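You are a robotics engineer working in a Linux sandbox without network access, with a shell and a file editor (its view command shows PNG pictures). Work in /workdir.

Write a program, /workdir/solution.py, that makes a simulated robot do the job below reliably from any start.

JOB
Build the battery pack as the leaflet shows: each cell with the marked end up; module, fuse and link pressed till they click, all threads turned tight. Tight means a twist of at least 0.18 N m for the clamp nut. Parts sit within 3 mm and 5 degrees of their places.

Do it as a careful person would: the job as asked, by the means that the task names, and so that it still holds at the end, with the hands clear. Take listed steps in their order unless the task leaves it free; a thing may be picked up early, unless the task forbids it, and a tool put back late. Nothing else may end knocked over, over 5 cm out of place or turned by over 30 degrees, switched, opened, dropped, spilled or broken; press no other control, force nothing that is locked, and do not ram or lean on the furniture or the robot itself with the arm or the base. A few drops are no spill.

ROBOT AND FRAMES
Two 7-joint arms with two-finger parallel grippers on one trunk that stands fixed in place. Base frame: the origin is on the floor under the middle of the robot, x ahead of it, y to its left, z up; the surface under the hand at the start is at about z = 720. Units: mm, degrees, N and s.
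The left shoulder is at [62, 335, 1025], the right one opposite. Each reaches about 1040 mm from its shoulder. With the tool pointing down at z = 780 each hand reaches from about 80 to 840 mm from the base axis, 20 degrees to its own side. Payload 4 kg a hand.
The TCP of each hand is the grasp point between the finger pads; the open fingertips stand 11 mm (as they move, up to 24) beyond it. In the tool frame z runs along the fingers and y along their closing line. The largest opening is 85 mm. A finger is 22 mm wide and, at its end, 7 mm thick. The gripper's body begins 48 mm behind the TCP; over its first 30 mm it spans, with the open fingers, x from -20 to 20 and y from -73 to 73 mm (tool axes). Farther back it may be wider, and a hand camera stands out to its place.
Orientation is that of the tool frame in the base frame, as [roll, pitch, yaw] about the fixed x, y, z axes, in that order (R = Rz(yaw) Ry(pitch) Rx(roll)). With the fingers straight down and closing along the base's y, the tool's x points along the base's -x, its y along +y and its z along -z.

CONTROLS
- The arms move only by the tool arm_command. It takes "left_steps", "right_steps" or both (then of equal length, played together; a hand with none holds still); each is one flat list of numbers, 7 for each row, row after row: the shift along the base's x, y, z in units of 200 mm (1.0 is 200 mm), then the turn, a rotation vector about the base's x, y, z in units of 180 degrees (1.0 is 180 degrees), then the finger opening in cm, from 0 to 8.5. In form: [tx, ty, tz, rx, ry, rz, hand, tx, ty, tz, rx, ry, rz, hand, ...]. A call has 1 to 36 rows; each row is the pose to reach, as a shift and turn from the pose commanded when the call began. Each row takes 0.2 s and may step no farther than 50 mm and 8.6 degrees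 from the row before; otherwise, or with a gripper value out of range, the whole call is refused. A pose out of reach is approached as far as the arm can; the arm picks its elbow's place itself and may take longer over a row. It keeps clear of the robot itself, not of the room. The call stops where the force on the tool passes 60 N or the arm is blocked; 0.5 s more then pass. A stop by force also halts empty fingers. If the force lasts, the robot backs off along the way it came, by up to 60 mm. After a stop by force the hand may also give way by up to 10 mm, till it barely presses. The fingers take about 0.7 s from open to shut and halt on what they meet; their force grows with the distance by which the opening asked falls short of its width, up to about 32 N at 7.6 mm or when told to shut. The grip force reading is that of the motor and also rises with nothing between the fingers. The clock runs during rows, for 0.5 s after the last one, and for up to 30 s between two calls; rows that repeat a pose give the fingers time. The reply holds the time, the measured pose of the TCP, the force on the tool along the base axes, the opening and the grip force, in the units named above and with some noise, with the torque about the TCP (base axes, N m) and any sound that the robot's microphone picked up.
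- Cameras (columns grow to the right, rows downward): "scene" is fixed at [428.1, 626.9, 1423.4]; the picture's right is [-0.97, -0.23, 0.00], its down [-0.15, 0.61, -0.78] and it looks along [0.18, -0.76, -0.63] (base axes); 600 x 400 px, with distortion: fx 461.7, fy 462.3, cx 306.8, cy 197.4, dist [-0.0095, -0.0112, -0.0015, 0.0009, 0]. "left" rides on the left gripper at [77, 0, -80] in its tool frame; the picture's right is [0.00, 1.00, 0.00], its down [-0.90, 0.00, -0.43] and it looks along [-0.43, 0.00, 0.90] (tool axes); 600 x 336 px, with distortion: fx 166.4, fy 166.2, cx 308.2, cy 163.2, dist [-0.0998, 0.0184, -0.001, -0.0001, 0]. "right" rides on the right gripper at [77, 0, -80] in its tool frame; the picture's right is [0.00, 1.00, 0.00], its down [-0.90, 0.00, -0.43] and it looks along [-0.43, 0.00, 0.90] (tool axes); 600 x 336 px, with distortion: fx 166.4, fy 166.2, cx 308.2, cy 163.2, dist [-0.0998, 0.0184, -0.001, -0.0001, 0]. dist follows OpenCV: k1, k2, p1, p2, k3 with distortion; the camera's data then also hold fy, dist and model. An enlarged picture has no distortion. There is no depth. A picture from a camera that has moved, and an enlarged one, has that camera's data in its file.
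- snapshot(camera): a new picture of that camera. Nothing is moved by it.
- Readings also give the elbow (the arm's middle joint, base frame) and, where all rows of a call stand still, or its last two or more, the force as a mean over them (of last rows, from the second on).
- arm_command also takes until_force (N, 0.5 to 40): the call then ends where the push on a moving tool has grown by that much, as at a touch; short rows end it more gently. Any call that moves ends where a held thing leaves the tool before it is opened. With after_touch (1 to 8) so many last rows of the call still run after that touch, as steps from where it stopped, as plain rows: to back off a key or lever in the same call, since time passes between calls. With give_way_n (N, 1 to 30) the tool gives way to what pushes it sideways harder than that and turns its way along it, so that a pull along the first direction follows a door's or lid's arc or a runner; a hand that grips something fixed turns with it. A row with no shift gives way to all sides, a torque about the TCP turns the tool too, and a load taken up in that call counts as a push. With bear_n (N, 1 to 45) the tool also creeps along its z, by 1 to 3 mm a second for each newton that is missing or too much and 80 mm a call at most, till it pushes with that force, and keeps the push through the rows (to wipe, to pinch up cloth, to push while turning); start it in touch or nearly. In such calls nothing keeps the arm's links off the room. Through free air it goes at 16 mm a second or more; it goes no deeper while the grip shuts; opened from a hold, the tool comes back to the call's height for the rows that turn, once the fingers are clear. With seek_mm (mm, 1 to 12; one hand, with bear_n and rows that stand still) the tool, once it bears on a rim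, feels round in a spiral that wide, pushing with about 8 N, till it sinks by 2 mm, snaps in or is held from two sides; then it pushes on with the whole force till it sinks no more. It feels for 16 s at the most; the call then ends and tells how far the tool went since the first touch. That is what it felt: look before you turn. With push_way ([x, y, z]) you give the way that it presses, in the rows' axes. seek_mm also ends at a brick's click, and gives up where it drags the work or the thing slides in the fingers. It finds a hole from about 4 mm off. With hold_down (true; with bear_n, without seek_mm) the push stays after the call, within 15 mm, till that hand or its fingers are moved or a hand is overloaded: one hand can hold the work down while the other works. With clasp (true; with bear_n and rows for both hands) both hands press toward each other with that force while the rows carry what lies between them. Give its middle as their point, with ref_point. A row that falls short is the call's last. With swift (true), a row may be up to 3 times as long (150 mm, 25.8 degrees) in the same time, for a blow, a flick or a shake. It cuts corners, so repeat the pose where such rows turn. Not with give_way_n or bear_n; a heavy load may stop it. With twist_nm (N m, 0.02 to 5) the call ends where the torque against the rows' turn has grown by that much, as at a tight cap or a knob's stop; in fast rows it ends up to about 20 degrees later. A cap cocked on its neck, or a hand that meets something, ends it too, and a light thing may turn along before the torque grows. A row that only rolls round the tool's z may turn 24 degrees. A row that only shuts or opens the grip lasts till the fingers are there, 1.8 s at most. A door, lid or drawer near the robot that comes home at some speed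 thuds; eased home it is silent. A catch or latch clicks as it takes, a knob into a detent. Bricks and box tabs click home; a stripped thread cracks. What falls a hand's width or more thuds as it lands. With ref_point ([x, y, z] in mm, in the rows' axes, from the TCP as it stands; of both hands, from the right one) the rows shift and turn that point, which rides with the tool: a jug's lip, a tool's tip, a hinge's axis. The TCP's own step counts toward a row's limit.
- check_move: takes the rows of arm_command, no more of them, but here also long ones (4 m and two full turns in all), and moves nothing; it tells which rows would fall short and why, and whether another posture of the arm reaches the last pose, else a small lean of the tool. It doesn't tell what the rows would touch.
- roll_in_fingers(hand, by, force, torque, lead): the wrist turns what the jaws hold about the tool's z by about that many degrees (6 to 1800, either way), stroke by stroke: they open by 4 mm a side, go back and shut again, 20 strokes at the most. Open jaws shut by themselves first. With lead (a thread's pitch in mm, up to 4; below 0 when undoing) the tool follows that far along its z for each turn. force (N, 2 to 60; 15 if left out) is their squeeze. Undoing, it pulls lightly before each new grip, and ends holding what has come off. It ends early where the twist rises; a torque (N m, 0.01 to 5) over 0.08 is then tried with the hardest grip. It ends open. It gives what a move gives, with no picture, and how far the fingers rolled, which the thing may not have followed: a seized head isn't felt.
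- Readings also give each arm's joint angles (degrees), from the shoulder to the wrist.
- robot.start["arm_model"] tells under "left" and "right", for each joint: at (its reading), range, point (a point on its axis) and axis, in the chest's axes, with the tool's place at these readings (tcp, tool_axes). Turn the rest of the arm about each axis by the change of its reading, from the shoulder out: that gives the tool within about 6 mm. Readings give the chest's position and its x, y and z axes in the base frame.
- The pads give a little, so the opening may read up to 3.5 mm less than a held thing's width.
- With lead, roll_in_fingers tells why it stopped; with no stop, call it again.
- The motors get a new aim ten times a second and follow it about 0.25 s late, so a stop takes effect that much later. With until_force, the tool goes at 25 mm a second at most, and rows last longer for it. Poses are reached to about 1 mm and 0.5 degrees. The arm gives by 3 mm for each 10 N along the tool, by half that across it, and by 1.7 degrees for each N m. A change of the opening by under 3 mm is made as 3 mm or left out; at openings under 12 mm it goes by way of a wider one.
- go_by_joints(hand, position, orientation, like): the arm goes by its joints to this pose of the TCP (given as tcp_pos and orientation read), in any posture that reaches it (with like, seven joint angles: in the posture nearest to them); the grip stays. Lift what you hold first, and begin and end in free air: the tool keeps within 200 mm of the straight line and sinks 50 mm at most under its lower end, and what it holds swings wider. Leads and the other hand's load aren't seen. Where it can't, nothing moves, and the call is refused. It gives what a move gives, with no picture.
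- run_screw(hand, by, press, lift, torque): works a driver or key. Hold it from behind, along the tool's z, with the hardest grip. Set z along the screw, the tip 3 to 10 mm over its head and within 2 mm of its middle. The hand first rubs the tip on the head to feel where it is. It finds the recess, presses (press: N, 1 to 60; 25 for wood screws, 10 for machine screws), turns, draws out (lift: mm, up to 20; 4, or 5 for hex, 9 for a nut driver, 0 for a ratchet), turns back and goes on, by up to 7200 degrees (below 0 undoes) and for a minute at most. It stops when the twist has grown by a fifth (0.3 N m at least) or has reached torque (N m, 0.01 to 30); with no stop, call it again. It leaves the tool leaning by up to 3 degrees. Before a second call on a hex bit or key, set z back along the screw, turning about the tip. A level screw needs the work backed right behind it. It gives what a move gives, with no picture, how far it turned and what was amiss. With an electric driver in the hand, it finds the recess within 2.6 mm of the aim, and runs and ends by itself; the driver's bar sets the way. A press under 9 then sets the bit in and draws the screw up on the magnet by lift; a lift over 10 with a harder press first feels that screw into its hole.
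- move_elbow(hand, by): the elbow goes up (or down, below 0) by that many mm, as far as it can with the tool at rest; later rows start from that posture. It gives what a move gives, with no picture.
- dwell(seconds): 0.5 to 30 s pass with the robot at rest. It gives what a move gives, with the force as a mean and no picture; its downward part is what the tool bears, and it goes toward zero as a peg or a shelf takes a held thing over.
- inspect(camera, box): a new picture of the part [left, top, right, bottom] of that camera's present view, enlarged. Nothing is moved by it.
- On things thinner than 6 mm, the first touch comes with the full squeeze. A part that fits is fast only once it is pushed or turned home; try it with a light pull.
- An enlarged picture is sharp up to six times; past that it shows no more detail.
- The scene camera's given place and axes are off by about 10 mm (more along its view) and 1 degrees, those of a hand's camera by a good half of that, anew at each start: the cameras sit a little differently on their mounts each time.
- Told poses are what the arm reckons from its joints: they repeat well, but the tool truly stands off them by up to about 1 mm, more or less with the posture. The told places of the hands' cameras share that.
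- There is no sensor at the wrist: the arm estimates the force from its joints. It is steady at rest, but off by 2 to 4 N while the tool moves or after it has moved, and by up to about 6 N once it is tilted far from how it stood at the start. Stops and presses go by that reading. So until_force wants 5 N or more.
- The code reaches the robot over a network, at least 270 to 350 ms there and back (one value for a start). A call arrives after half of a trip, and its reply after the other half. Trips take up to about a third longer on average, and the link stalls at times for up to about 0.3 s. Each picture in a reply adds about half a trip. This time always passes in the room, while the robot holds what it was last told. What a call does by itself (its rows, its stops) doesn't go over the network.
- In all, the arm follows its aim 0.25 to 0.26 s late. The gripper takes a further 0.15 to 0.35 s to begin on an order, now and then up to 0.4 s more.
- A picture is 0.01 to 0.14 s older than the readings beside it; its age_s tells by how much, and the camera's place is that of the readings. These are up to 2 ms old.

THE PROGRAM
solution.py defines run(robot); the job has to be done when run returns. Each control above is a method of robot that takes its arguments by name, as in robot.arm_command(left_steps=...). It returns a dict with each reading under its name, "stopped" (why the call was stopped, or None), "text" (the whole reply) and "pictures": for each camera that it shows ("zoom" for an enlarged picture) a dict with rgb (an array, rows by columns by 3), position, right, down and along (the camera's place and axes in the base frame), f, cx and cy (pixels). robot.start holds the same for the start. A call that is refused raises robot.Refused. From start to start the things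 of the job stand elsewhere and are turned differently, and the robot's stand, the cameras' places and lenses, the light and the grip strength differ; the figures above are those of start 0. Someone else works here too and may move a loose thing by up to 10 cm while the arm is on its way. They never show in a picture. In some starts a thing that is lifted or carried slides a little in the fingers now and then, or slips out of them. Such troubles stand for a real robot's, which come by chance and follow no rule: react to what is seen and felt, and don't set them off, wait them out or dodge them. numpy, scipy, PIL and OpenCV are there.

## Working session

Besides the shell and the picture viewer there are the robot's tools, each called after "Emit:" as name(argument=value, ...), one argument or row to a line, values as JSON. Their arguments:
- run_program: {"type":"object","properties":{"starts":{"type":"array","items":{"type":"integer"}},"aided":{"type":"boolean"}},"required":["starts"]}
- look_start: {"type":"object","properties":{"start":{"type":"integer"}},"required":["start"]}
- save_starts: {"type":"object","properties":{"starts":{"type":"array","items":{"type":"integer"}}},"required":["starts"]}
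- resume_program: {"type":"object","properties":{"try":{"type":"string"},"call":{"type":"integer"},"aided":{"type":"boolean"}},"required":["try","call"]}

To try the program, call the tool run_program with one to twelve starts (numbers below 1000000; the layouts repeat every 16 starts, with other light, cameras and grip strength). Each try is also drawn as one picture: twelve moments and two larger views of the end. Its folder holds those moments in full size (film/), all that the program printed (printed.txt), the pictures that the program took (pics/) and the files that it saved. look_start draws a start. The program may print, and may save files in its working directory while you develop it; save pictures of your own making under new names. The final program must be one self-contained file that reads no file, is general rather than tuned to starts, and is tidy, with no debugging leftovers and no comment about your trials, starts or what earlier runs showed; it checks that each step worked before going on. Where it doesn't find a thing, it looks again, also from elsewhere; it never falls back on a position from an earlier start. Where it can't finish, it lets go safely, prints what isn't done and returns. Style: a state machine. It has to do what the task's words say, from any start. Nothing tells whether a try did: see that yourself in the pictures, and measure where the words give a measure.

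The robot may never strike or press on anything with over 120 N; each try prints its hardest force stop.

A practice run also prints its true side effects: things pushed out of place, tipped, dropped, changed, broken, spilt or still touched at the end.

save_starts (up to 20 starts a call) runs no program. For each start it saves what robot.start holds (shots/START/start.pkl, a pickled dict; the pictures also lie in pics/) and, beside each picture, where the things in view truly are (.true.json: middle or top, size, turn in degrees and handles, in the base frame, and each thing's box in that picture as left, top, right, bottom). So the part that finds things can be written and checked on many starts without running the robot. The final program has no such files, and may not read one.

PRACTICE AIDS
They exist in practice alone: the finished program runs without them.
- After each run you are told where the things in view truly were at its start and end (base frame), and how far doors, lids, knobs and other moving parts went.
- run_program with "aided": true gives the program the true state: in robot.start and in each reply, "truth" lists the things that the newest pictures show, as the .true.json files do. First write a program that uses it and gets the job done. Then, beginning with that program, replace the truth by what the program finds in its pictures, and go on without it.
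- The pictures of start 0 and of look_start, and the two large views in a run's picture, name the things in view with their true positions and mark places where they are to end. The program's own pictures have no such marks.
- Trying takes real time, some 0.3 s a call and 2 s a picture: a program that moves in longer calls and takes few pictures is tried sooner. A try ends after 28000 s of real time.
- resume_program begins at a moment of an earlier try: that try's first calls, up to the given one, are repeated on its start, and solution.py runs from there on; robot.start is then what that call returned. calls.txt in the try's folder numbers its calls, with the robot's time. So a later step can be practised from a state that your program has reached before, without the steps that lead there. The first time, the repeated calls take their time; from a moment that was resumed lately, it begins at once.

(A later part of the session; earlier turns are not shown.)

```bash
cd /workdir; mkdir -p src
cat > src/a_base.py <<'E'
"""Builds the battery pack with two arms, guided by their hand cameras.

Lengths are in mm, angles in degrees, forces in N. A pose is a 4 x 4 matrix. The cradle's frame
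lies in the middle of its label: x points from the sockets to the cells, y along the row, z up.
"""
import itertools
from dataclasses import dataclass, field
from functools import cached_property

import cv2
import numpy as np
from numpy.linalg import inv, norm
from scipy.optimize import least_squares
from scipy.spatial import cKDTree
from scipy.spatial.transform import Rotation

TABLE = 720.0
UP = np.array([0.0, 0.0, 1.0])


class Setback(Exception):
    """A step did not work; the state machine looks round and tries again."""


# ---------------------------------------------------------------- geometry

def frame(x=0.0, y=0.0, z=0.0, roll=0.0, pitch=0.0, yaw=0.0):
    pose = np.eye(4)
    pose[:3, :3] = Rotation.from_euler("xyz", [roll, pitch, yaw], degrees=True).as_matrix()
    pose[:3, 3] = x, y, z
    return pose


def pointing(point, yaw=0.0, lean=0.0):
    """Tool pose with the fingers down; a positive lean lowers the camera's side."""
    return frame(*point, pitch=180 - lean, yaw=yaw)


def apply(pose, points):
    return np.asarray(points, float) @ pose[:3, :3].T + pose[:3, 3]


def shifted(pose, shift):
    pose = pose.copy()
    pose[:3, 3] += shift
    return pose


def stepped(pose, step):
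    """The pose shifted by step[:3] and turned about its own origin by the rotation vector step[3:]."""
    pose = shifted(pose, step[:3])
    pose[:3, :3] = cv2.Rodrigues(np.radians(np.asarray(step[3:], float)))[0] @ pose[:3, :3]
    return pose


def step_between(start, end):
    turn = Rotation.from_matrix(end[:3, :3] @ start[:3, :3].T).as_rotvec(degrees=True)
    return np.r_[end[:3, 3] - start[:3, 3], turn]


def unit(vectors):
    return vectors / np.maximum(norm(vectors, axis=-1, keepdims=True), 1e-9)


def dot(a, b):
    return np.sum(a * b, axis=-1)


def angle(a, b):
    return np.degrees(np.arccos(np.clip(dot(unit(a), unit(b)), -1, 1)))


def angle_about(axis, a, b):
    return np.degrees(np.arctan2(dot(axis, np.cross(a, b)), dot(a, b)))


def heading(pose):
    return np.degrees(np.arctan2(pose[1, 0], pose[0, 0]))


def spaced(low, high, gap):
    return np.linspace(low, high, int(np.ceil((high - low) / gap)) + 1)


def grid(*axes):
    return np.stack(np.meshgrid(*axes, indexing="ij"), -1).reshape(-1, len(axes)).astype(float)


def excess(value, start, span):
    """A penalty that begins at start and is 1 a span further on."""
    return np.maximum((value - start) / span, 0) ** 2


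# ---------------------------------------------------------------- the gripper's shape

def tip_length(opening):
    """How far the fingertips stand beyond the TCP."""
    return np.interp(opening, [0, 20, 40, 60, 85], [24.3, 24.3, 22.8, 19.0, 11.0])


def gripper_boxes(opening):
    """Low and high corners of boxes round the gripper, in the tool frame; the pads come first."""
    tip, inner = tip_length(opening), opening / 2
    finger = [[(-11, inner, tip - 38), (11, inner + 7.5, tip)],
              [(-7, inner, tip - 38), (7, inner + 12.5, tip - 6.5)],
              [(-14.5, inner, tip - 50), (14.5, inner + 32, tip - 38)],
              [(-20, max(inner - 8, 0), -50), (20, inner + 20, tip - 44)],
              [(-8, inner, -88), (8, max(63, inner + 34), tip - 50)]]
    both = [box for (x0, y0, z0), (x1, y1, z1) in finger
            for box in ([(x0, y0, z0), (x1, y1, z1)], [(x0, -y1, z0), (x1, -y0, z1)])]
    body = [[(-20, -42, -100), (20, 42, -48)], [(-38, -38, -140), (38, 38, -100)],
            [(-46, -46, -310), (46, 46, -140)], [(-55, -25, -118), (-20, 25, -82)],
            [(20, -21, -118), (98, 21, -83)], [(35, -47, -165), (80, 47, -140)]]
    return np.array(both + body, float)


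def box_corners(boxes):
    picks = np.array(list(itertools.product((0, 1), repeat=3)))
    return boxes[:, picks, np.arange(3)].reshape(-1, 3)


def box_distance(boxes, points):
    """The smallest distance between any box and any point; negative inside."""
    if not len(points):
        return np.inf
    beyond = np.maximum(boxes[:, None, 0] - points, points - boxes[:, None, 1])
    return (norm(np.maximum(beyond, 0), axis=2) + np.minimum(beyond.max(axis=2), 0)).min()


def crosses(boxes, eye, points):
    """Which lines of sight from the eye to the points pass through a box."""
    rays = np.where(np.abs(points - eye) < 1e-6, 1e-6, points - eye)
    cuts = (boxes[:, None] - eye) / rays[None, :, None]
    enter, leave = cuts.min(axis=2).max(axis=2), cuts.max(axis=2).min(axis=2)
    return ((enter < leave) & (enter < 1) & (leave > 0)).any(axis=0)

E
cat > src/d_hand.py <<'E'

# ---------------------------------------------------------------- one arm with its gripper and camera

UPPER_ARM, FOREARM, WRIST_TO_TCP = 420.8, 314.4, 309.5
LONGEST_REACH = 727.0
ELBOW_SWINGS = np.arange(0.0, 61.0, 10.0)
ROW_SHIFT, ROW_TURN, MOST_ROWS = 45.0, 8.0, 36


def swing_and_twist(pose):
    """The tool's tilt from straight down as a rotation vector, and its turn about its own axis."""
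    tilt = unit(np.cross(-UP, pose[:3, 2])) * angle(-UP, pose[:3, 2])
    upright = stepped(pose, np.r_[0, 0, 0, -tilt])
    return tilt, heading(upright) + 180


class Hand:
    def __init__(self, robot, name):
        self.robot, self.name = robot, name
        self.side = 1 if name == "left" else -1
        self.shoulder = np.array([62.0, 335.0 * self.side, 1025.0])
        self.reply = robot.start
        self.aim = self.pose
        self.opening = min(self.width, 85.0)
        self.camera = Camera(robot.start["pictures"][name], self.pose)

    def reading(self, key):
        return self.reply[f"{self.name}_{key}"]

    @property
    def pose(self):
        return frame(*self.reading("tcp_pos"), *self.reading("orientation"))

    @property
    def width(self):
        return self.reading("width")

    # -- what the arm can reach

    def wrist_joints(self, poses):
        """Reach, and joints 5 to 7 for each swing of the elbow, at each of these tool poses."""
        along, closing = poses[:, None, :3, 2], poses[:, None, :3, 1]
        arm = poses[:, None, :3, 3] - WRIST_TO_TCP * along - self.shoulder
        reach = norm(arm, axis=-1, keepdims=True)
        way, length = arm / reach, np.clip(reach, 150, UPPER_ARM + FOREARM - 1)
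        outward = self.side * unit(np.cross(UP, way))
        swings = np.radians(ELBOW_SWINGS)[:, None]
        aside = np.cos(swings) * self.side * np.cross(way, outward) + np.sin(swings) * outward
        ahead = (length ** 2 + UPPER_ARM ** 2 - FOREARM ** 2) / (2 * length)
        elbow = ahead * way + np.sqrt(UPPER_ARM ** 2 - ahead ** 2) * aside
        forearm = unit(length * way - elbow)
        hinge = unit(np.cross(forearm, along))
        return (reach[:, 0, 0], angle_about(forearm, unit(np.cross(elbow, forearm)), hinge),
                angle(forearm, along), self.side * angle_about(along, hinge, -closing))

    def strain(self, poses, unwound=False):
        """How awkward each pose is for the arm: 0 is easy, 1 is near a limit, over 4 out of reach."""
        reach, fifth, sixth, seventh = self.wrist_joints(np.asarray(poses))
        if unwound:
            seventh = np.unwrap(seventh, period=360, axis=0)
            seventh += 360 * np.round((self.reading("joint angles")[6] - seventh[0]) / 360)
        wrist = (excess(np.abs(fifth), 80, 40) + excess(-sixth, -40, 12) + excess(sixth, 100, 7)
                 + excess(np.abs(seventh), 140, 15) + (ELBOW_SWINGS / 80) ** 2)
        return wrist.min(axis=1) + excess(reach, 690, 30) + excess(reach, 722, 3) + excess(-reach, -330, 35)

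    def within_reach(self, pose, most=LONGEST_REACH - 10):
        """The pose, drawn toward the shoulder at its height as far as the reach demands."""
        arm = pose[:3, 3] - WRIST_TO_TCP * pose[:3, 2] - self.shoulder
        over = norm(arm[:2]) - np.sqrt(max(most ** 2 - arm[2] ** 2, 1))
        return shifted(pose, -max(over, 0) * unit(arm * [1, 1, 0]))

    def can_follow(self, poses):
        every = int(np.ceil(len(poses) / MOST_ROWS))
        reply = self.robot.check_move(**self.rows(poses[::-every][::-1]))
        return "fall short" not in reply["text"]

    # -- moving

    def rows(self, poses):
        scale = [200] * 3 + [180] * 3
        steps = [np.r_[step_between(self.aim, pose) / scale, self.opening / 10] for pose in poses]
        return {f"{self.name}_steps": np.ravel(steps).tolist()}

    def follow(self, poses, **options):
        """Plays the poses as rows. Returns why the arm stopped, or None."""
        for first in range(0, len(poses), MOST_ROWS):
            part = poses[first:first + MOST_ROWS]
            self.reply = self.robot.arm_command(**self.rows(part), **options)
            self.aim = part[-1]
            if self.reply["stopped"] or "bear_n" in options or norm(self.pose[:3, 3] - self.aim[:3, 3]) > 4:
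                self.aim = self.pose
            if self.reply["stopped"]:
                return self.reply["stopped"]
        return None

    def use(self, control, **arguments):
        self.reply = getattr(self.robot, control)(hand=self.name, **arguments)
        self.aim = self.pose

    @staticmethod
    def line(start, goal, shift=ROW_SHIFT):
        step = step_between(start, goal)
        count = max(1, int(np.ceil(max(norm(step[:3]) / shift, norm(step[3:]) / ROW_TURN))))
        return [stepped(start, step * (row + 1) / count) for row in range(count)]

    def move(self, goal, shift=ROW_SHIFT):
        """A straight move through free air."""
        stopped = self.follow(self.line(self.aim, goal, shift))
        if stopped:
            raise Setback(f"the {self.name} arm was held up: {stopped}")

    def feel(self, goal, force=8, shift=3.0):
        """A slow straight move that ends at a touch. Tells whether there was one."""
        return bool(self.follow(self.line(self.aim, goal, shift), until_force=force))

    def set_opening(self, opening):
        self.opening = float(np.clip(opening, 0, 85))
        self.follow([self.aim])

    def routes(self, goal, floor, load):
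        """Paths to the goal on which gripper and load cross above the floor, the easiest first."""
        points = np.vstack([box_corners(gripper_boxes(self.opening)), load])
        tilt, twist = swing_and_twist(self.aim)
        last_tilt, last_twist = swing_and_twist(goal)
        turn = (last_twist - twist + 180) % 360 - 180
        step, found = goal[:3, 3] - self.aim[:3, 3], []
        for turn in (turn, turn - np.copysign(360, turn)):
            count = int(np.ceil(max(norm(step) / 40, np.hypot(turn, norm(last_tilt - tilt)) / 7.5, 1)))
            path = [self.aim]
            for share in np.linspace(0, 1, count + 1):
                pose = pointing(self.aim[:3, 3] + share * step, twist + share * turn)
                pose = stepped(pose, np.r_[0, 0, 0, tilt + share * (last_tilt - tilt)])
                pose = shifted(pose, UP * max(floor - apply(pose, points)[:, 2].min(), 0))
                path += self.line(path[-1], self.within_reach(pose, LONGEST_REACH), 30 if share == 0 else ROW_SHIFT)
            path += self.line(path[-1], goal, 20)
            found.append((self.strain(path, unwound=True).max() + count / 30, path[1:]))
        return [path for _, path in sorted(found, key=lambda route: route[0])]

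    def travel(self, goal, floor, load=np.zeros((0, 3))):
        """Goes up, across and down to the goal."""
        for path in self.routes(goal, floor, load):
            if self.can_follow(path):
                stopped = self.follow(path)
                if stopped:
                    raise Setback(f"the {self.name} arm was held up: {stopped}")
                return
        raise Setback(f"the {self.name} arm has no way to {goal[:3, 3].round()}")

    # -- looking

    def viewpoint(self, target, yaw, lean, height, aside=10.0):
        """Tool pose at this height from which the target lies that many degrees off the camera's axis."""
        pose = pointing((0, 0, height), yaw, lean)
        eye = pose @ self.camera.on_tool
        sight = (eye @ frame(roll=aside))[:3, 2]
        spot = eye[:3, 3] + sight * (target[2] - eye[2, 3]) / sight[2]
        return self.within_reach(shifted(pose, target - spot))

    def look(self, points=None):
        """An enlarged picture that takes in these points, or all that the fingers leave free."""
        box = [100, 0, 500, 225] if points is None else self.camera.box_round(self.pose, points)
        picture = self.robot.inspect(camera=self.name, box=[float(edge) for edge in box])["pictures"]["zoom"]
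        return View(picture, self.camera, self.pose, self.width)

E
cat > src/c_view.py <<'E'

# ---------------------------------------------------------------- pictures

def picture_pose(picture):
    pose = np.eye(4)
    axes = np.array([picture["right"], picture["down"], picture["along"]]).T
    pose[:3, :3], pose[:3, 3] = Rotation.from_matrix(axes).as_matrix(), picture["position"]
    return pose


class Camera:
    """A hand camera: where it is said to sit, the measured correction to that, and its colour cast."""

    def __init__(self, picture, tool):
        self.f, self.centre = picture["f"], np.array([picture["cx"], picture["cy"]])
        self.distortion = picture["dist"][:2]
        self.size = np.array(picture["rgb"].shape[1::-1], float)
        self.told = inv(tool) @ picture_pose(picture)
        self.correction = np.eye(4)
        self.gain = np.ones(3)

    @property
    def on_tool(self):
        return self.told @ self.correction

    def box_round(self, tool, points):
        local = apply(inv(tool @ self.on_tool), points)
        flat = np.clip(local[:, :2] / np.maximum(local[:, 2:], 1), -2, 2)
        radius = np.minimum(dot(flat, flat), 4)[:, None]
        pixels = self.centre + self.f * flat * (1 + self.distortion[0] * radius + self.distortion[1] * radius ** 2)
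        low, high = np.clip(pixels.min(axis=0), 0, self.size), np.clip(pixels.max(axis=0), 0, self.size)
        half = np.clip((high - low) / 2 + 2, self.size / 12, self.size / 2)
        middle = np.clip((low + high) / 2, half, self.size - half)
        return np.clip(np.r_[middle - half, middle + half], 0, np.r_[self.size, self.size])


class View:
    """An undistorted picture, with the pose and the opening of the hand that took it."""

    def __init__(self, picture, camera, tool, opening):
        self.rgb, self.f, self.centre = picture["rgb"], picture["f"], np.array([picture["cx"], picture["cy"]])
        self.camera, self.told, self.tool, self.opening = camera, picture_pose(picture), tool, opening

    @property
    def pose(self):
        return self.told @ self.camera.correction

    def project(self, points):
        pose = self.pose
        local = (points - pose[:3, 3]) @ pose[:3, :3]
        return self.centre + self.f * local[..., :2] / np.maximum(local[..., 2:], 1e-3)

E
cat > /tmp/e.py <<'E'
import pickle
def run(robot):
    hands=[Hand(robot,n) for n in('left','right')]; log=[]
    c=[t for t in robot.start['truth'] if t['name']=='pack cradle'][0]
    cr=frame(c['centre'][0],c['centre'][1],732,yaw=c['yaw']+90)@frame(-2)
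    lab=apply(cr,grid([-14,14],[-104,104],[0,22]))
    def keep(h,v,kind): log.append(dict(hand=h.name,kind=kind,view=dict(rgb=v.rgb,f=v.f,centre=v.centre,told=v.told,tool=v.tool,opening=v.opening),J=h.reading('joint angles')))
    hands[1].travel(pointing((450,-480,980)),850)
    for h in hands:
        s=h.side
        for p,y,l in [((600,s*400,910),0,0),((600,s*130,910),0,0)]:
            h.travel(pointing(p,s*y,l),850); keep(h,h.look(),'wide')
        for y,l,dx,z in [(0,10,0,880),(45,25,0,890),(70,-10,-30,880),(110,-35,-30,880),(165,-25,-50,880)]:
            try: h.travel(h.viewpoint(cr[:3,3]+[dx,0,0],s*y,l,z),840)
            except Setback as e: print(e,y,l); continue
            keep(h,h.look(lab),'label'); keep(h,h.look(),'wide')
        for p,y,l in [((620,s*200,910),130,-15),((640,s*420,910),170,-15)]:
            h.travel(pointing(p,s*y,l),850); keep(h,h.look(),'wide')
        h.travel(pointing((450,s*480,980),s*90),850)
    pickle.dump(dict(log=log,start={k:v for k,v in robot.start.items()}),open('log.pkl','wb'))
E
cat src/a_base.py src/c_view.py src/d_hand.py /tmp/e.py > solution.py
python3 - <<'E'
import pickle,sys
sys.path.insert(0,'/workdir')
from solution import *
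np.set_printoptions(precision=1,suppress=True,linewidth=200)
class R: start=pickle.load(open('shots/0/start.pkl','rb'))
for n in('left','right'):
    h=Hand(R,n); print(h.reading('joint angles')); print(*h.wrist_joints(h.pose[None]),sep='\n'); print(h.strain([h.pose]))
h=Hand(R,'left')
print(*h.wrist_joints(pointing((760,0,880),90,-35)[None]),sep='\n')
print(*h.wrist_joints(pointing((522,155,793),0,20)[None]),sep='\n')
print([len(p) for p in h.routes(pointing((600,400,910),170,-15),850,np.zeros((0,3)))])
print(h.viewpoint(np.array([700,0,732]),0,10,880))
E
```

```text
[16.4, 22.2, -22.4, 78.3, 8.3, 81.1, 141.4]
[572.3]
[[-0.1  8.  16.  23.6 30.9 37.8 44.3]]
[[80.6 81.1 82.6 85.1 88.4 92.4 97.2]]
[[148.  140.7 133.6 126.8 120.4 114.4 109. ]]
[0.]
[-32.0, 33.2, -71.6, 85.4, 31.5, 83.9, 139.9]
[537.5]
[[ -0.   -8.2 -16.2 -23.8 -31.  -37.6 -43.8]]
[[75.8 76.3 78.  80.6 84.2 88.7 93.8]]
[[168.7 160.7 152.9 145.4 138.4 131.9 126. ]]
[0.2]
[723.7]
[[-34.6 -24.5 -14.3  -4.1   6.1  16.3  26.5]]
[[80.2 79.2 78.5 78.2 78.2 78.6 79.3]]
[[81.3 79.5 77.6 75.5 73.4 71.4 69.5]]
[401.6]
[[43.1 64.7 74.9 81.1 85.6 89.2 92.4]]
[[13.1 20.8 29.7 39.  48.3 57.8 67.2]]
[[112.1  93.   85.4  81.9  80.3  79.8  79.9]]
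[25, 28]
[[ -1.    0.    0.2 687.7]
 [  0.    1.    0.   -1.8]
 [ -0.2   0.   -1.  880. ]
 [  0.    0.    0.    1. ]]
```

Emit:
run_program(
  starts=[0,17,34,51,68,85,102,119,136,153,171,189],
  aided=true,
)

```text
start 0: the program ran to its end; ended at 79 s after 70 calls; force stops 0; side effects: none; picture: runs/012_start0/film.png
truly, at the start (base frame, mm): pack cradle middle [727.0, -100.0, 765.0], turned -95.0 degrees; pack cell middle [618.0, 236.0, 752.0], turned 120.0 degrees; pack cell middle [771.0, 178.0, 752.0], turned -130.0 degrees; pack cell middle [546.0, 215.0, 752.0], turned -146.0 degrees; pack cell middle [715.0, 173.0, 758.0], turned -90.0 degrees; pack cell middle [613.0, 99.0, 752.0], turned 98.0 degrees; pack cell middle [715.0, 127.0, 758.0], turned -90.0 degrees; pack cell middle [588.0, 152.0, 752.0], turned -79.0 degrees; pack cell middle [772.0, 80.0, 752.0], turned 18.0 degrees; cell clamp middle [635.0, -100.0, 726.0], turned -90.0 degrees; contact strip middle [593.0, -80.0, 733.0], turned 90.0 degrees; clamp nut middle [545.0, -262.0, 727.0], turned -126.0 degrees; clamp nut middle [649.0, -423.0, 727.0], turned -107.0 degrees; guard module middle [774.0, -475.0, 729.0], turned 175.0 degrees; pack fuse middle [648.0, -316.0, 724.0], turned 73.0 degrees; arming link middle [578.0, -448.0, 726.0], turned 50.0 degrees
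truly, at the end (base frame, mm): pack cradle middle [727.0, -100.0, 765.0], turned -95.0 degrees; pack cell middle [618.0, 236.0, 752.0], turned 120.0 degrees; pack cell middle [771.0, 178.0, 752.0], turned -130.0 degrees; pack cell middle [546.0, 215.0, 752.0], turned -146.0 degrees; pack cell middle [715.0, 173.0, 758.0], turned -90.0 degrees; pack cell middle [613.0, 99.0, 752.0], turned 98.0 degrees; pack cell middle [715.0, 127.0, 758.0], turned -90.0 degrees; pack cell middle [588.0, 152.0, 752.0], turned -79.0 degrees; pack cell middle [772.0, 80.0, 752.0], turned 18.0 degrees; cell clamp middle [635.0, -100.0, 726.0], turned -90.0 degrees; contact strip middle [593.0, -80.0, 733.0], turned 90.0 degrees; clamp nut middle [545.0, -262.0, 727.0], turned -126.0 degrees; clamp nut middle [649.0, -423.0, 727.0], turned -107.0 degrees; guard module middle [774.0, -475.0, 729.0], turned 175.0 degrees; pack fuse middle [648.0, -316.0, 724.0], turned 73.0 degrees; arming link middle [578.0, -448.0, 726.0], turned 50.0 degrees

start 17: the program ran to its end; ended at 82 s after 70 calls; force stops 0; side effects: none; picture: runs/012_start17/film.png
truly, at the start (base frame, mm): pack cradle middle [697.0, -71.0, 765.0], turned -88.0 degrees; pack cell middle [526.0, 252.0, 752.0], turned 63.0 degrees; pack cell middle [719.0, 263.0, 752.0], turned 41.0 degrees; pack cell middle [494.0, 183.0, 752.0], turned 112.0 degrees; pack cell middle [665.0, 223.0, 758.0], turned -90.0 degrees; pack cell middle [538.0, 159.0, 752.0], turned 21.0 degrees; pack cell middle [665.0, 177.0, 758.0], turned -90.0 degrees; pack cell middle [542.0, -205.0, 752.0], turned -18.0 degrees; pack cell middle [715.0, 158.0, 752.0], turned 10.0 degrees; cell clamp middle [585.0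, -50.0, 726.0], turned -90.0 degrees; contact strip middle [542.0, 14.0, 738.0], turned 105.0 degrees; clamp nut middle [722.0, -289.0, 727.0], turned 66.0 degrees; clamp nut middle [496.0, -230.0, 727.0], turned -17.0 degrees; guard module middle [587.0, -384.0, 729.0], turned 176.0 degrees; pack fuse middle [598.0, -206.0, 724.0], turned -23.0 degrees; arming link middle [491.0, -164.0, 726.0], turned 31.0 degrees
truly, at the end (base frame, mm): pack cradle middle [697.0, -71.0, 765.0], turned -88.0 degrees; pack cell middle [526.0, 252.0, 752.0], turned 63.0 degrees; pack cell middle [719.0, 263.0, 752.0], turned 41.0 degrees; pack cell middle [494.0, 183.0, 752.0], turned 112.0 degrees; pack cell middle [665.0, 223.0, 758.0], turned -90.0 degrees; pack cell middle [538.0, 159.0, 752.0], turned 21.0 degrees; pack cell middle [665.0, 177.0, 758.0], turned -90.0 degrees; pack cell middle [542.0, -205.0, 752.0], turned -18.0 degrees; pack cell middle [715.0, 158.0, 752.0], turned 10.0 degrees; cell clamp middle [585.0, -50.0, 726.0], turned -90.0 degrees; contact strip middle [542.0, 14.0, 738.0], turned 105.0 degrees; clamp nut middle [722.0, -289.0, 727.0], turned 66.0 degrees; clamp nut middle [496.0, -230.0, 727.0], turned -17.0 degrees; guard module middle [587.0, -384.0, 729.0], turned 176.0 degrees; pack fuse middle [598.0, -206.0, 724.0], turned -23.0 degrees; arming link middle [491.0, -164.0, 726.0], turned 31.0 degrees

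start 34: the program ran to its end; ended at 78 s after 70 calls; force stops 0; side effects: none; picture: runs/012_start34/film.png
truly, at the start (base frame, mm): pack cradle middle [740.0, 0.0, 765.0], turned -90.0 degrees; pack cell middle [635.0, 364.0, 752.0], turned 20.0 degrees; pack cell middle [775.0, 344.0, 752.0], turned 59.0 degrees; pack cell middle [561.0, 204.0, 752.0], turned 141.0 degrees; pack cell middle [715.0, 273.0, 758.0], turned -90.0 degrees; pack cell middle [603.0, 262.0, 752.0], turned -129.0 degrees; pack cell middle [715.0, 227.0, 758.0], turned -90.0 degrees; pack cell middle [568.0, 160.0, 752.0], turned 141.0 degrees; pack cell middle [773.0, 165.0, 752.0], turned -95.0 degrees; cell clamp middle [650.0, -5.0, 726.0], turned -95.0 degrees; contact strip middle [547.0, 7.0, 738.0], turned -86.0 degrees; clamp nut middle [626.0, -210.0, 727.0], turned -107.0 degrees; clamp nut middle [533.0, -214.0, 727.0], turned 153.0 degrees; guard module middle [628.0, -338.0, 729.0], turned -96.0 degrees; pack fuse middle [702.0, -377.0, 724.0], turned -12.0 degrees; arming link middle [765.0, -219.0, 726.0], turned 128.0 degrees
truly, at the end (base frame, mm): pack cradle middle [740.0, 0.0, 765.0], turned -90.0 degrees; pack cell middle [635.0, 364.0, 752.0], turned 20.0 degrees; pack cell middle [775.0, 344.0, 752.0], turned 59.0 degrees; pack cell middle [561.0, 204.0, 752.0], turned 141.0 degrees; pack cell middle [715.0, 273.0, 758.0], turned -90.0 degrees; pack cell middle [603.0, 262.0, 752.0], turned -129.0 degrees; pack cell middle [715.0, 227.0, 758.0], turned -90.0 degrees; pack cell middle [568.0, 160.0, 752.0], turned 141.0 degrees; pack cell middle [773.0, 165.0, 752.0], turned -95.0 degrees; cell clamp middle [650.0, -5.0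, 726.0], turned -95.0 degrees; contact strip middle [547.0, 7.0, 738.0], turned -86.0 degrees; clamp nut middle [626.0, -210.0, 727.0], turned -107.0 degrees; clamp nut middle [533.0, -214.0, 727.0], turned 153.0 degrees; guard module middle [628.0, -338.0, 729.0], turned -96.0 degrees; pack fuse middle [702.0, -377.0, 724.0], turned -12.0 degrees; arming link middle [765.0, -219.0, 726.0], turned 128.0 degrees

start 51: the program crashed; ended at 14 s after 21 calls; force stops 0; side effects: none; picture: runs/012_start51/film.png
truly, at the start (base frame, mm): pack cradle middle [667.0, -119.0, 765.0], turned -94.0 degrees; pack cell middle [515.0, 191.0, 752.0], turned 98.0 degrees; pack cell middle [720.0, 233.0, 752.0], turned 165.0 degrees; pack cell middle [615.0, 173.0, 758.0], turned -90.0 degrees; pack cell middle [665.0, 173.0, 758.0], turned -90.0 degrees; pack cell middle [560.0, 204.0, 752.0], turned -67.0 degrees; pack cell middle [665.0, 127.0, 758.0], turned -90.0 degrees; pack cell middle [599.0, 39.0, 752.0], turned 169.0 degrees; pack cell middle [729.0, 66.0, 752.0], turned -22.0 degrees; cell clamp middle [585.0, -100.0, 726.0], turned -90.0 degrees; contact strip middle [514.0, -54.0, 738.0], turned 77.0 degrees; clamp nut middle [538.0, -366.0, 727.0], turned 120.0 degrees; clamp nut middle [732.0, -376.0, 727.0], turned 13.0 degrees; guard module middle [517.0, -296.0, 729.0], turned -166.0 degrees; pack fuse middle [580.0, -299.0, 724.0], turned 38.0 degrees; arming link middle [715.0, -488.0, 726.0], turned 43.0 degrees
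truly, at the end (base frame, mm): pack cradle middle [667.0, -119.0, 765.0], turned -94.0 degrees; pack cell middle [515.0, 191.0, 752.0], turned 98.0 degrees; pack cell middle [720.0, 233.0, 752.0], turned 165.0 degrees; pack cell middle [615.0, 173.0, 758.0], turned -90.0 degrees; pack cell middle [665.0, 173.0, 758.0], turned -90.0 degrees; pack cell middle [560.0, 204.0, 752.0], turned -67.0 degrees; pack cell middle [665.0, 127.0, 758.0], turned -90.0 degrees; pack cell middle [599.0, 39.0, 752.0], turned 169.0 degrees; pack cell middle [729.0, 66.0, 752.0], turned -22.0 degrees; cell clamp middle [585.0, -100.0, 726.0], turned -90.0 degrees; contact strip middle [514.0, -54.0, 738.0], turned 77.0 degrees; clamp nut middle [538.0, -366.0, 727.0], turned 120.0 degrees; clamp nut middle [732.0, -376.0, 727.0], turned 13.0 degrees; guard module middle [517.0, -296.0, 729.0], turned -166.0 degrees; pack fuse middle [580.0, -299.0, 724.0], turned 38.0 degrees; arming link middle [715.0, -488.0, 726.0], turned 43.0 degrees
the left arm has no way to [ 649. -116.  880.] 0 10
the left arm has no way to [ 588. -125.  890.] 45 25
the left arm has no way to [641. -78. 880.] 70 -10
the left arm has no way to [599. -16. 880.] 110 -35
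the left arm has no way to [539. -98. 880.] 165 -25
Traceback (most recent call last):
  File "solution.py", line 370, in run
    h.travel(pointing(p,s*y,l),850); keep(h,h.look(),'wide')
    ~~~~~~~~^^^^^^^^^^^^^^^^^^^^^^^
  File "solution.py", line 335, in travel
    raise Setback(f"the {self.name} arm has no way to {goal[:3, 3].round()}")
<run_path>.Setback: the left arm has no way to [620. 200. 910.]

start 68: the program ran to its end; ended at 75 s after 70 calls; force stops 0; side effects: none; picture: runs/012_start68/film.png
truly, at the start (base frame, mm): pack cradle middle [745.0, -1.0, 765.0], turned -91.0 degrees; pack cell middle [540.0, 303.0, 752.0], turned 74.0 degrees; pack cell middle [771.0, 337.0, 752.0], turned -174.0 degrees; pack cell middle [585.0, 274.0, 752.0], turned -71.0 degrees; pack cell middle [710.0, 276.0, 758.0], turned -89.0 degrees; pack cell middle [549.0, 175.0, 752.0], turned 116.0 degrees; pack cell middle [711.0, 230.0, 758.0], turned -89.0 degrees; pack cell middle [608.0, 182.0, 752.0], turned 132.0 degrees; pack cell middle [774.0, 187.0, 752.0], turned -109.0 degrees; cell clamp middle [638.0, -4.0, 726.0], turned -89.0 degrees; contact strip middle [579.0, -6.0, 738.0], turned -111.0 degrees; clamp nut middle [592.0, -296.0, 727.0], turned 87.0 degrees; clamp nut middle [608.0, -234.0, 727.0], turned 50.0 degrees; guard module middle [735.0, -429.0, 729.0], turned -82.0 degrees; pack fuse middle [551.0, -205.0, 724.0], turned 128.0 degrees; arming link middle [701.0, -427.0, 726.0], turned 91.0 degrees
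truly, at the end (base frame, mm): pack cradle middle [745.0, -1.0, 765.0], turned -91.0 degrees; pack cell middle [540.0, 303.0, 752.0], turned 74.0 degrees; pack cell middle [771.0, 337.0, 752.0], turned -174.0 degrees; pack cell middle [585.0, 274.0, 752.0], turned -71.0 degrees; pack cell middle [710.0, 276.0, 758.0], turned -89.0 degrees; pack cell middle [549.0, 175.0, 752.0], turned 116.0 degrees; pack cell middle [711.0, 230.0, 758.0], turned -89.0 degrees; pack cell middle [608.0, 182.0, 752.0], turned 132.0 degrees; pack cell middle [774.0, 187.0, 752.0], turned -109.0 degrees; cell clamp middle [638.0, -4.0, 726.0], turned -89.0 degrees; contact strip middle [579.0, -6.0, 738.0], turned -111.0 degrees; clamp nut middle [592.0, -296.0, 727.0], turned 87.0 degrees; clamp nut middle [608.0, -234.0, 727.0], turned 50.0 degrees; guard module middle [735.0, -429.0, 729.0], turned -82.0 degrees; pack fuse middle [551.0, -205.0, 724.0], turned 128.0 degrees; arming link middle [701.0, -427.0, 726.0], turned 91.0 degrees

start 85: the program ran to its end; ended at 79 s after 70 calls; force stops 0; side effects: none; picture: runs/012_start85/film.png
truly, at the start (base frame, mm): pack cradle middle [730.0, -120.0, 765.0], turned -91.0 degrees; pack cell middle [610.0, 246.0, 752.0], turned -156.0 degrees; pack cell middle [772.0, 192.0, 752.0], turned -142.0 degrees; pack cell middle [542.0, 169.0, 752.0], turned 173.0 degrees; pack cell middle [715.0, 173.0, 758.0], turned -90.0 degrees; pack cell middle [597.0, 120.0, 752.0], turned -107.0 degrees; pack cell middle [715.0, 127.0, 758.0], turned -90.0 degrees; pack cell middle [554.0, 113.0, 752.0], turned 100.0 degrees; pack cell middle [776.0, 41.0, 752.0], turned 161.0 degrees; cell clamp middle [635.0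, -100.0, 726.0], turned -90.0 degrees; contact strip middle [594.0, -105.0, 738.0], turned 79.0 degrees; clamp nut middle [666.0, -375.0, 727.0], turned -127.0 degrees; clamp nut middle [511.0, -99.0, 727.0], turned -130.0 degrees; guard module middle [539.0, -393.0, 729.0], turned -80.0 degrees; pack fuse middle [596.0, -314.0, 724.0], turned 71.0 degrees; arming link middle [633.0, -261.0, 726.0], turned 109.0 degrees
truly, at the end (base frame, mm): pack cradle middle [730.0, -120.0, 765.0], turned -91.0 degrees; pack cell middle [610.0, 246.0, 752.0], turned -156.0 degrees; pack cell middle [772.0, 192.0, 752.0], turned -142.0 degrees; pack cell middle [542.0, 169.0, 752.0], turned 173.0 degrees; pack cell middle [715.0, 173.0, 758.0], turned -90.0 degrees; pack cell middle [597.0, 120.0, 752.0], turned -107.0 degrees; pack cell middle [715.0, 127.0, 758.0], turned -90.0 degrees; pack cell middle [554.0, 113.0, 752.0], turned 100.0 degrees; pack cell middle [776.0, 41.0, 752.0], turned 161.0 degrees; cell clamp middle [635.0, -100.0, 726.0], turned -90.0 degrees; contact strip middle [594.0, -105.0, 738.0], turned 79.0 degrees; clamp nut middle [666.0, -375.0, 727.0], turned -127.0 degrees; clamp nut middle [511.0, -99.0, 727.0], turned -130.0 degrees; guard module middle [539.0, -393.0, 729.0], turned -80.0 degrees; pack fuse middle [596.0, -314.0, 724.0], turned 71.0 degrees; arming link middle [633.0, -261.0, 726.0], turned 109.0 degrees

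start 102: the program ran to its end; ended at 76 s after 70 calls; force stops 0; side effects: none; picture: runs/012_start102/film.png
truly, at the start (base frame, mm): pack cradle middle [731.0, 85.0, 765.0], turned -89.0 degrees; pack cell middle [559.0, 329.0, 752.0], turned -148.0 degrees; pack cell middle [776.0, 438.0, 752.0], turned -122.0 degrees; pack cell middle [581.0, 419.0, 752.0], turned -151.0 degrees; pack cell middle [711.0, 353.0, 758.0], turned -91.0 degrees; pack cell middle [602.0, 317.0, 752.0], turned 117.0 degrees; pack cell middle [710.0, 307.0, 758.0], turned -91.0 degrees; pack cell middle [547.0, 258.0, 752.0], turned 81.0 degrees; pack cell middle [778.0, 244.0, 752.0], turned -109.0 degrees; cell clamp middle [635.0, 100.0, 726.0], turned -90.0 degrees; contact strip middle [569.0, 113.0, 734.0], turned -116.0 degrees; clamp nut middle [759.0, -270.0, 727.0], turned 168.0 degrees; clamp nut middle [642.0, -124.0, 727.0], turned 84.0 degrees; guard module middle [616.0, -57.0, 729.0], turned 38.0 degrees; pack fuse middle [554.0, -58.0, 724.0], turned -21.0 degrees; arming link middle [594.0, -194.0, 726.0], turned 25.0 degrees
truly, at the end (base frame, mm): pack cradle middle [731.0, 85.0, 765.0], turned -89.0 degrees; pack cell middle [559.0, 329.0, 752.0], turned -148.0 degrees; pack cell middle [776.0, 438.0, 752.0], turned -122.0 degrees; pack cell middle [581.0, 419.0, 752.0], turned -151.0 degrees; pack cell middle [711.0, 353.0, 758.0], turned -91.0 degrees; pack cell middle [602.0, 317.0, 752.0], turned 117.0 degrees; pack cell middle [710.0, 307.0, 758.0], turned -91.0 degrees; pack cell middle [547.0, 258.0, 752.0], turned 81.0 degrees; pack cell middle [778.0, 244.0, 752.0], turned -109.0 degrees; cell clamp middle [635.0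, 100.0, 726.0], turned -90.0 degrees; contact strip middle [569.0, 113.0, 734.0], turned -116.0 degrees; clamp nut middle [759.0, -270.0, 727.0], turned 168.0 degrees; clamp nut middle [642.0, -124.0, 727.0], turned 84.0 degrees; guard module middle [616.0, -57.0, 729.0], turned 38.0 degrees; pack fuse middle [554.0, -58.0, 724.0], turned -21.0 degrees; arming link middle [594.0, -194.0, 726.0], turned 25.0 degrees

start 119: the program ran to its end; ended at 77 s after 70 calls; force stops 0; side effects: none; picture: runs/012_start119/film.png
truly, at the start (base frame, mm): pack cradle middle [744.0, -9.0, 765.0], turned -94.0 degrees; pack cell middle [596.0, 329.0, 752.0], turned 41.0 degrees; pack cell middle [770.0, 339.0, 752.0], turned -51.0 degrees; pack cell middle [563.0, 245.0, 752.0], turned -36.0 degrees; pack cell middle [714.0, 275.0, 758.0], turned -87.0 degrees; pack cell middle [666.0, 226.0, 758.0], turned -87.0 degrees; pack cell middle [716.0, 229.0, 758.0], turned -87.0 degrees; pack cell middle [604.0, 199.0, 752.0], turned 72.0 degrees; pack cell middle [779.0, 168.0, 752.0], turned 29.0 degrees; cell clamp middle [659.0, -32.0, 726.0], turned -90.0 degrees; contact strip middle [570.0, 32.0, 739.0], turned -73.0 degrees; clamp nut middle [646.0, -351.0, 727.0], turned 134.0 degrees; clamp nut middle [623.0, -259.0, 727.0], turned 149.0 degrees; guard module middle [622.0, -197.0, 729.0], turned 3.0 degrees; pack fuse middle [553.0, -219.0, 724.0], turned -42.0 degrees; arming link middle [597.0, -120.0, 726.0], turned 55.0 degrees
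truly, at the end (base frame, mm): pack cradle middle [744.0, -9.0, 765.0], turned -94.0 degrees; pack cell middle [596.0, 329.0, 752.0], turned 41.0 degrees; pack cell middle [770.0, 339.0, 752.0], turned -51.0 degrees; pack cell middle [563.0, 245.0, 752.0], turned -36.0 degrees; pack cell middle [714.0, 275.0, 758.0], turned -87.0 degrees; pack cell middle [666.0, 226.0, 758.0], turned -87.0 degrees; pack cell middle [716.0, 229.0, 758.0], turned -87.0 degrees; pack cell middle [604.0, 199.0, 752.0], turned 72.0 degrees; pack cell middle [779.0, 168.0, 752.0], turned 29.0 degrees; cell clamp middle [659.0, -32.0, 726.0], turned -90.0 degrees; contact strip middle [570.0, 32.0, 739.0], turned -73.0 degrees; clamp nut middle [646.0, -351.0, 727.0], turned 134.0 degrees; clamp nut middle [623.0, -259.0, 727.0], turned 149.0 degrees; guard module middle [622.0, -197.0, 729.0], turned 3.0 degrees; pack fuse middle [553.0, -219.0, 724.0], turned -42.0 degrees; arming link middle [597.0, -120.0, 726.0], turned 55.0 degrees

start 136: the program ran to its end; ended at 82 s after 70 calls; force stops 0; side effects: none; picture: runs/012_start136/film.png
truly, at the start (base frame, mm): pack cradle middle [731.0, -66.0, 765.0], turned -94.0 degrees; pack cell middle [532.0, 197.0, 752.0], turned -81.0 degrees; pack cell middle [786.0, 285.0, 752.0], turned -58.0 degrees; pack cell middle [606.0, 108.0, 752.0], turned -164.0 degrees; pack cell middle [715.0, 223.0, 758.0], turned -90.0 degrees; pack cell middle [559.0, 121.0, 752.0], turned -33.0 degrees; pack cell middle [715.0, 177.0, 758.0], turned -90.0 degrees; pack cell middle [598.0, 200.0, 752.0], turned 78.0 degrees; pack cell middle [778.0, 84.0, 752.0], turned -69.0 degrees; cell clamp middle [635.0, -50.0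, 726.0], turned -90.0 degrees; contact strip middle [544.0, -245.0, 728.0], turned -81.0 degrees; clamp nut middle [517.0, 4.0, 727.0], turned -50.0 degrees; clamp nut middle [660.0, -365.0, 727.0], turned 93.0 degrees; guard module middle [771.0, -323.0, 729.0], turned -164.0 degrees; pack fuse middle [651.0, -239.0, 724.0], turned -102.0 degrees; arming link middle [723.0, -428.0, 726.0], turned -166.0 degrees
truly, at the end (base frame, mm): pack cradle middle [731.0, -66.0, 765.0], turned -94.0 degrees; pack cell middle [532.0, 197.0, 752.0], turned -81.0 degrees; pack cell middle [786.0, 285.0, 752.0], turned -58.0 degrees; pack cell middle [606.0, 108.0, 752.0], turned -164.0 degrees; pack cell middle [715.0, 223.0, 758.0], turned -90.0 degrees; pack cell middle [559.0, 121.0, 752.0], turned -33.0 degrees; pack cell middle [715.0, 177.0, 758.0], turned -90.0 degrees; pack cell middle [598.0, 200.0, 752.0], turned 78.0 degrees; pack cell middle [778.0, 84.0, 752.0], turned -69.0 degrees; cell clamp middle [635.0, -50.0, 726.0], turned -90.0 degrees; contact strip middle [544.0, -245.0, 728.0], turned -81.0 degrees; clamp nut middle [517.0, 4.0, 727.0], turned -50.0 degrees; clamp nut middle [660.0, -365.0, 727.0], turned 93.0 degrees; guard module middle [771.0, -323.0, 729.0], turned -164.0 degrees; pack fuse middle [651.0, -239.0, 724.0], turned -102.0 degrees; arming link middle [723.0, -428.0, 726.0], turned -166.0 degrees

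start 153: the program ran to its end; ended at 76 s after 70 calls; force stops 0; side effects: none; picture: runs/012_start153/film.png
truly, at the start (base frame, mm): pack cradle middle [690.0, -20.0, 765.0], turned -95.0 degrees; pack cell middle [506.0, 336.0, 752.0], turned -53.0 degrees; pack cell middle [704.0, 365.0, 752.0], turned 160.0 degrees; pack cell middle [491.0, 243.0, 752.0], turned -175.0 degrees; pack cell middle [665.0, 273.0, 758.0], turned -90.0 degrees; pack cell middle [615.0, 227.0, 758.0], turned -90.0 degrees; pack cell middle [665.0, 227.0, 758.0], turned -90.0 degrees; pack cell middle [530.0, 180.0, 752.0], turned 128.0 degrees; pack cell middle [675.0, 143.0, 752.0], turned 54.0 degrees; cell clamp middle [597.0, 15.0, 726.0], turned -92.0 degrees; contact strip middle [501.0, -39.0, 737.0], turned -82.0 degrees; clamp nut middle [614.0, -183.0, 727.0], turned 79.0 degrees; clamp nut middle [544.0, -283.0, 727.0], turned -96.0 degrees; guard module middle [708.0, -376.0, 729.0], turned -153.0 degrees; pack fuse middle [600.0, -257.0, 724.0], turned 46.0 degrees; arming link middle [725.0, -188.0, 726.0], turned 154.0 degrees
truly, at the end (base frame, mm): pack cradle middle [690.0, -20.0, 765.0], turned -95.0 degrees; pack cell middle [506.0, 336.0, 752.0], turned -53.0 degrees; pack cell middle [704.0, 365.0, 752.0], turned 160.0 degrees; pack cell middle [491.0, 243.0, 752.0], turned -175.0 degrees; pack cell middle [665.0, 273.0, 758.0], turned -90.0 degrees; pack cell middle [615.0, 227.0, 758.0], turned -90.0 degrees; pack cell middle [665.0, 227.0, 758.0], turned -90.0 degrees; pack cell middle [530.0, 180.0, 752.0], turned 128.0 degrees; pack cell middle [675.0, 143.0, 752.0], turned 54.0 degrees; cell clamp middle [597.0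, 15.0, 726.0], turned -92.0 degrees; contact strip middle [501.0, -39.0, 737.0], turned -82.0 degrees; clamp nut middle [614.0, -183.0, 727.0], turned 79.0 degrees; clamp nut middle [544.0, -283.0, 727.0], turned -96.0 degrees; guard module middle [708.0, -376.0, 729.0], turned -153.0 degrees; pack fuse middle [600.0, -257.0, 724.0], turned 46.0 degrees; arming link middle [725.0, -188.0, 726.0], turned 154.0 degrees

start 171: the program ran to its end; ended at 77 s after 70 calls; force stops 0; side effects: none; picture: runs/012_start171/film.png
truly, at the start (base frame, mm): pack cradle middle [685.0, -115.0, 765.0], turned -91.0 degrees; pack cell middle [492.0, 239.0, 752.0], turned 3.0 degrees; pack cell middle [714.0, 145.0, 752.0], turned 162.0 degrees; pack cell middle [503.0, 158.0, 752.0], turned -17.0 degrees; pack cell middle [665.0, 173.0, 758.0], turned -90.0 degrees; pack cell middle [541.0, 129.0, 752.0], turned 161.0 degrees; pack cell middle [665.0, 127.0, 758.0], turned -90.0 degrees; pack cell middle [585.0, 18.0, 752.0], turned -48.0 degrees; pack cell middle [710.0, 49.0, 752.0], turned -95.0 degrees; cell clamp middle [593.0, -156.0, 726.0], turned -82.0 degrees; contact strip middle [544.0, -134.0, 734.0], turned -86.0 degrees; clamp nut middle [494.0, -429.0, 727.0], turned -172.0 degrees; clamp nut middle [514.0, 29.0, 727.0], turned -12.0 degrees; guard module middle [478.0, -268.0, 729.0], turned -78.0 degrees; pack fuse middle [585.0, -385.0, 724.0], turned 52.0 degrees; arming link middle [595.0, -448.0, 726.0], turned -29.0 degrees
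truly, at the end (base frame, mm): pack cradle middle [685.0, -115.0, 765.0], turned -91.0 degrees; pack cell middle [492.0, 239.0, 752.0], turned 3.0 degrees; pack cell middle [714.0, 145.0, 752.0], turned 162.0 degrees; pack cell middle [503.0, 158.0, 752.0], turned -17.0 degrees; pack cell middle [665.0, 173.0, 758.0], turned -90.0 degrees; pack cell middle [541.0, 129.0, 752.0], turned 161.0 degrees; pack cell middle [665.0, 127.0, 758.0], turned -90.0 degrees; pack cell middle [585.0, 18.0, 752.0], turned -48.0 degrees; pack cell middle [710.0, 49.0, 752.0], turned -95.0 degrees; cell clamp middle [593.0, -156.0, 726.0], turned -82.0 degrees; contact strip middle [544.0, -134.0, 734.0], turned -86.0 degrees; clamp nut middle [494.0, -429.0, 727.0], turned -172.0 degrees; clamp nut middle [514.0, 29.0, 727.0], turned -12.0 degrees; guard module middle [478.0, -268.0, 729.0], turned -78.0 degrees; pack fuse middle [585.0, -385.0, 724.0], turned 52.0 degrees; arming link middle [595.0, -448.0, 726.0], turned -29.0 degrees

start 189: the program ran to its end; ended at 72 s after 64 calls; force stops 0; side effects: none; picture: runs/012_start189/film.png
truly, at the start (base frame, mm): pack cradle middle [742.0, 93.0, 765.0], turned -90.0 degrees; pack cell middle [659.0, 439.0, 758.0], turned -89.0 degrees; pack cell middle [782.0, 401.0, 752.0], turned 174.0 degrees; pack cell middle [660.0, 393.0, 758.0], turned -89.0 degrees; pack cell middle [710.0, 394.0, 758.0], turned -89.0 degrees; pack cell middle [661.0, 347.0, 758.0], turned -89.0 degrees; pack cell middle [711.0, 348.0, 758.0], turned -89.0 degrees; pack cell middle [667.0, 239.0, 752.0], turned 62.0 degrees; pack cell middle [777.0, 315.0, 752.0], turned 16.0 degrees; cell clamp middle [612.0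, 101.0, 726.0], turned -95.0 degrees; contact strip middle [573.0, 352.0, 728.0], turned 72.0 degrees; clamp nut middle [565.0, -216.0, 727.0], turned -169.0 degrees; clamp nut middle [625.0, -108.0, 727.0], turned 26.0 degrees; guard module middle [567.0, 24.0, 729.0], turned 32.0 degrees; pack fuse middle [757.0, -320.0, 724.0], turned -57.0 degrees; arming link middle [639.0, -202.0, 726.0], turned -153.0 degrees
truly, at the end (base frame, mm): pack cradle middle [742.0, 93.0, 765.0], turned -90.0 degrees; pack cell middle [659.0, 439.0, 758.0], turned -89.0 degrees; pack cell middle [782.0, 401.0, 752.0], turned 174.0 degrees; pack cell middle [660.0, 393.0, 758.0], turned -89.0 degrees; pack cell middle [710.0, 394.0, 758.0], turned -89.0 degrees; pack cell middle [661.0, 347.0, 758.0], turned -89.0 degrees; pack cell middle [711.0, 348.0, 758.0], turned -89.0 degrees; pack cell middle [667.0, 239.0, 752.0], turned 62.0 degrees; pack cell middle [777.0, 315.0, 752.0], turned 16.0 degrees; cell clamp middle [612.0, 101.0, 726.0], turned -95.0 degrees; contact strip middle [573.0, 352.0, 728.0], turned 72.0 degrees; clamp nut middle [565.0, -216.0, 727.0], turned -169.0 degrees; clamp nut middle [625.0, -108.0, 727.0], turned 26.0 degrees; guard module middle [567.0, 24.0, 729.0], turned 32.0 degrees; pack fuse middle [757.0, -320.0, 724.0], turned -57.0 degrees; arming link middle [639.0, -202.0, 726.0], turned -153.0 degrees
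the left arm has no way to [727.  92. 880.] 0 10
the left arm has no way to [693.  45. 890.] 45 25
the left arm has no way to [724. 128. 880.] 70 -10
```

```bash
free -m; nproc
```

```text
               total        used        free      shared  buff/cache   available
Mem:            3984         371        3214          13         622        3613
Swap:              0           0           0
2
```

```bash
cd /workdir
cut -c1-200 runs/012_start51/calls.txt | head -14; cat runs/012_start51/pics/006_zoom.json 2>/dev/null | head -c 600; ls runs/012_start51/pics; python3 - <<'E'
import pickle,numpy as np
np.set_printoptions(precision=1,suppress=True,linewidth=200)
for s in (189,0):
  d=pickle.load(open(f'runs/012_start{s}/log.pkl','rb'))
  print(d['start']['left_joint angles'],d['start']['left_tcp_pos'],d['start']['left_orientation'])
  for l in d['log'][:9]: print(l['hand'],l['kind'],l['view']['tool'][:3,3],l['J'])
E
```

```text
1 0.2 s check_move
2 2.4 s arm_command
3 2.8 s check_move
4 5.5 s arm_command
5 5.8 s inspect
6 6.3 s check_move
7 6.7 s check_move
8 9.4 s arm_command
9 9.8 s inspect
10 10.2 s check_move
11 10.6 s check_move
12 10.9 s check_move
13 11.2 s check_move
14 11.5 s check_move
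{"position": [522.6, 401.5, 990.9], "right": [0.0003, 1.0, 0.0009], "down": [0.9025, -0.0007, 0.4306], "along": [0.4306, 0.0006, -0.9025], "f": 212.9, "cx": 312.0, "cy": 240.0, "age_s": 0.034}000_left.json
000_left.png
000_right.json
000_right.png
000_scene.json
000_scene.png
006_zoom.json
006_zoom.png
010_zoom.json
010_zoom.png
[122.7, -42.0, 77.9, 96.2, 41.0, 93.2, 134.0] [434.1, 328.4, 1054.7] [-179.9, 0.2, -179.9]
left wide [599.2 399.7 909.4] [136.7, -62.7, 97.9, 79.0, 61.8, 88.3, 146.6]
left wide [599.7 129.4 910.3] [168.6, -62.3, 103.2, 70.8, 59.6, 87.9, 124.3]
left label [673.1 194.2 879.5] [142.7, -65.8, 109.0, 82.2, 38.2, 48.5, 44.3]
left wide [673.1 194.2 879.5] [142.7, -65.8, 109.0, 82.2, 38.2, 48.5, 44.3]
left label [615.  113.1 879.7] [175.3, -39.4, 140.9, 100.1, 56.0, 32.6, -51.6]
left wide [615.  113.1 879.7] [175.3, -39.4, 140.9, 100.1, 56.0, 32.6, -51.6]
left wide [619.7 200.4 909.8] [150.7, -52.0, 112.5, 87.1, 47.2, 59.3, 6.6]
left wide [639.5 420.5 909.5] [134.3, -46.9, 122.2, 87.3, 44.2, 54.2, -10.3]
right wide [ 600.1 -399.7  909.6] [-33.8, 49.7, -54.4, 75.8, 40.1, 74.3, 158.9]
[16.4, 22.2, -22.4, 78.3, 8.3, 81.1, 141.4] [450.5, 91.7, 1058.5] [-179.9, 0.0, -180.0]
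left wide [600.1 400.3 909.6] [-25.1, 42.7, -32.9, 76.4, 23.4, 67.6, 170.3]
left wide [599.6 130.  909.4] [4.6, 46.5, -32.2, 68.6, 24.0, 71.3, 143.8]
left label [680.1 -77.2 880.2] [30.8, 67.5, -25.8, 25.8, 30.6, 81.6, 137.7]
left wide [680.1 -77.2 880.2] [30.8, 67.5, -25.8, 25.8, 30.6, 81.6, 137.7]
left label [628.  -90.7 889.6] [44.9, 67.0, -10.8, 27.4, 35.0, 88.4, 84.0]
left wide [628.  -90.7 889.6] [44.9, 67.0, -10.8, 27.4, 35.0, 88.4, 84.0]
left label [663.6 -39.5 880.8] [22.5, 67.6, -24.6, 25.4, 12.9, 86.8, 77.6]
left wide [663.6 -39.5 880.8] [22.5, 67.6, -24.6, 25.4, 12.9, 86.8, 77.6]
left label [660.3   3.2 880.2] [-0.3, 51.1, -32.4, 77.8, -4.8, 33.7, 57.0]
```

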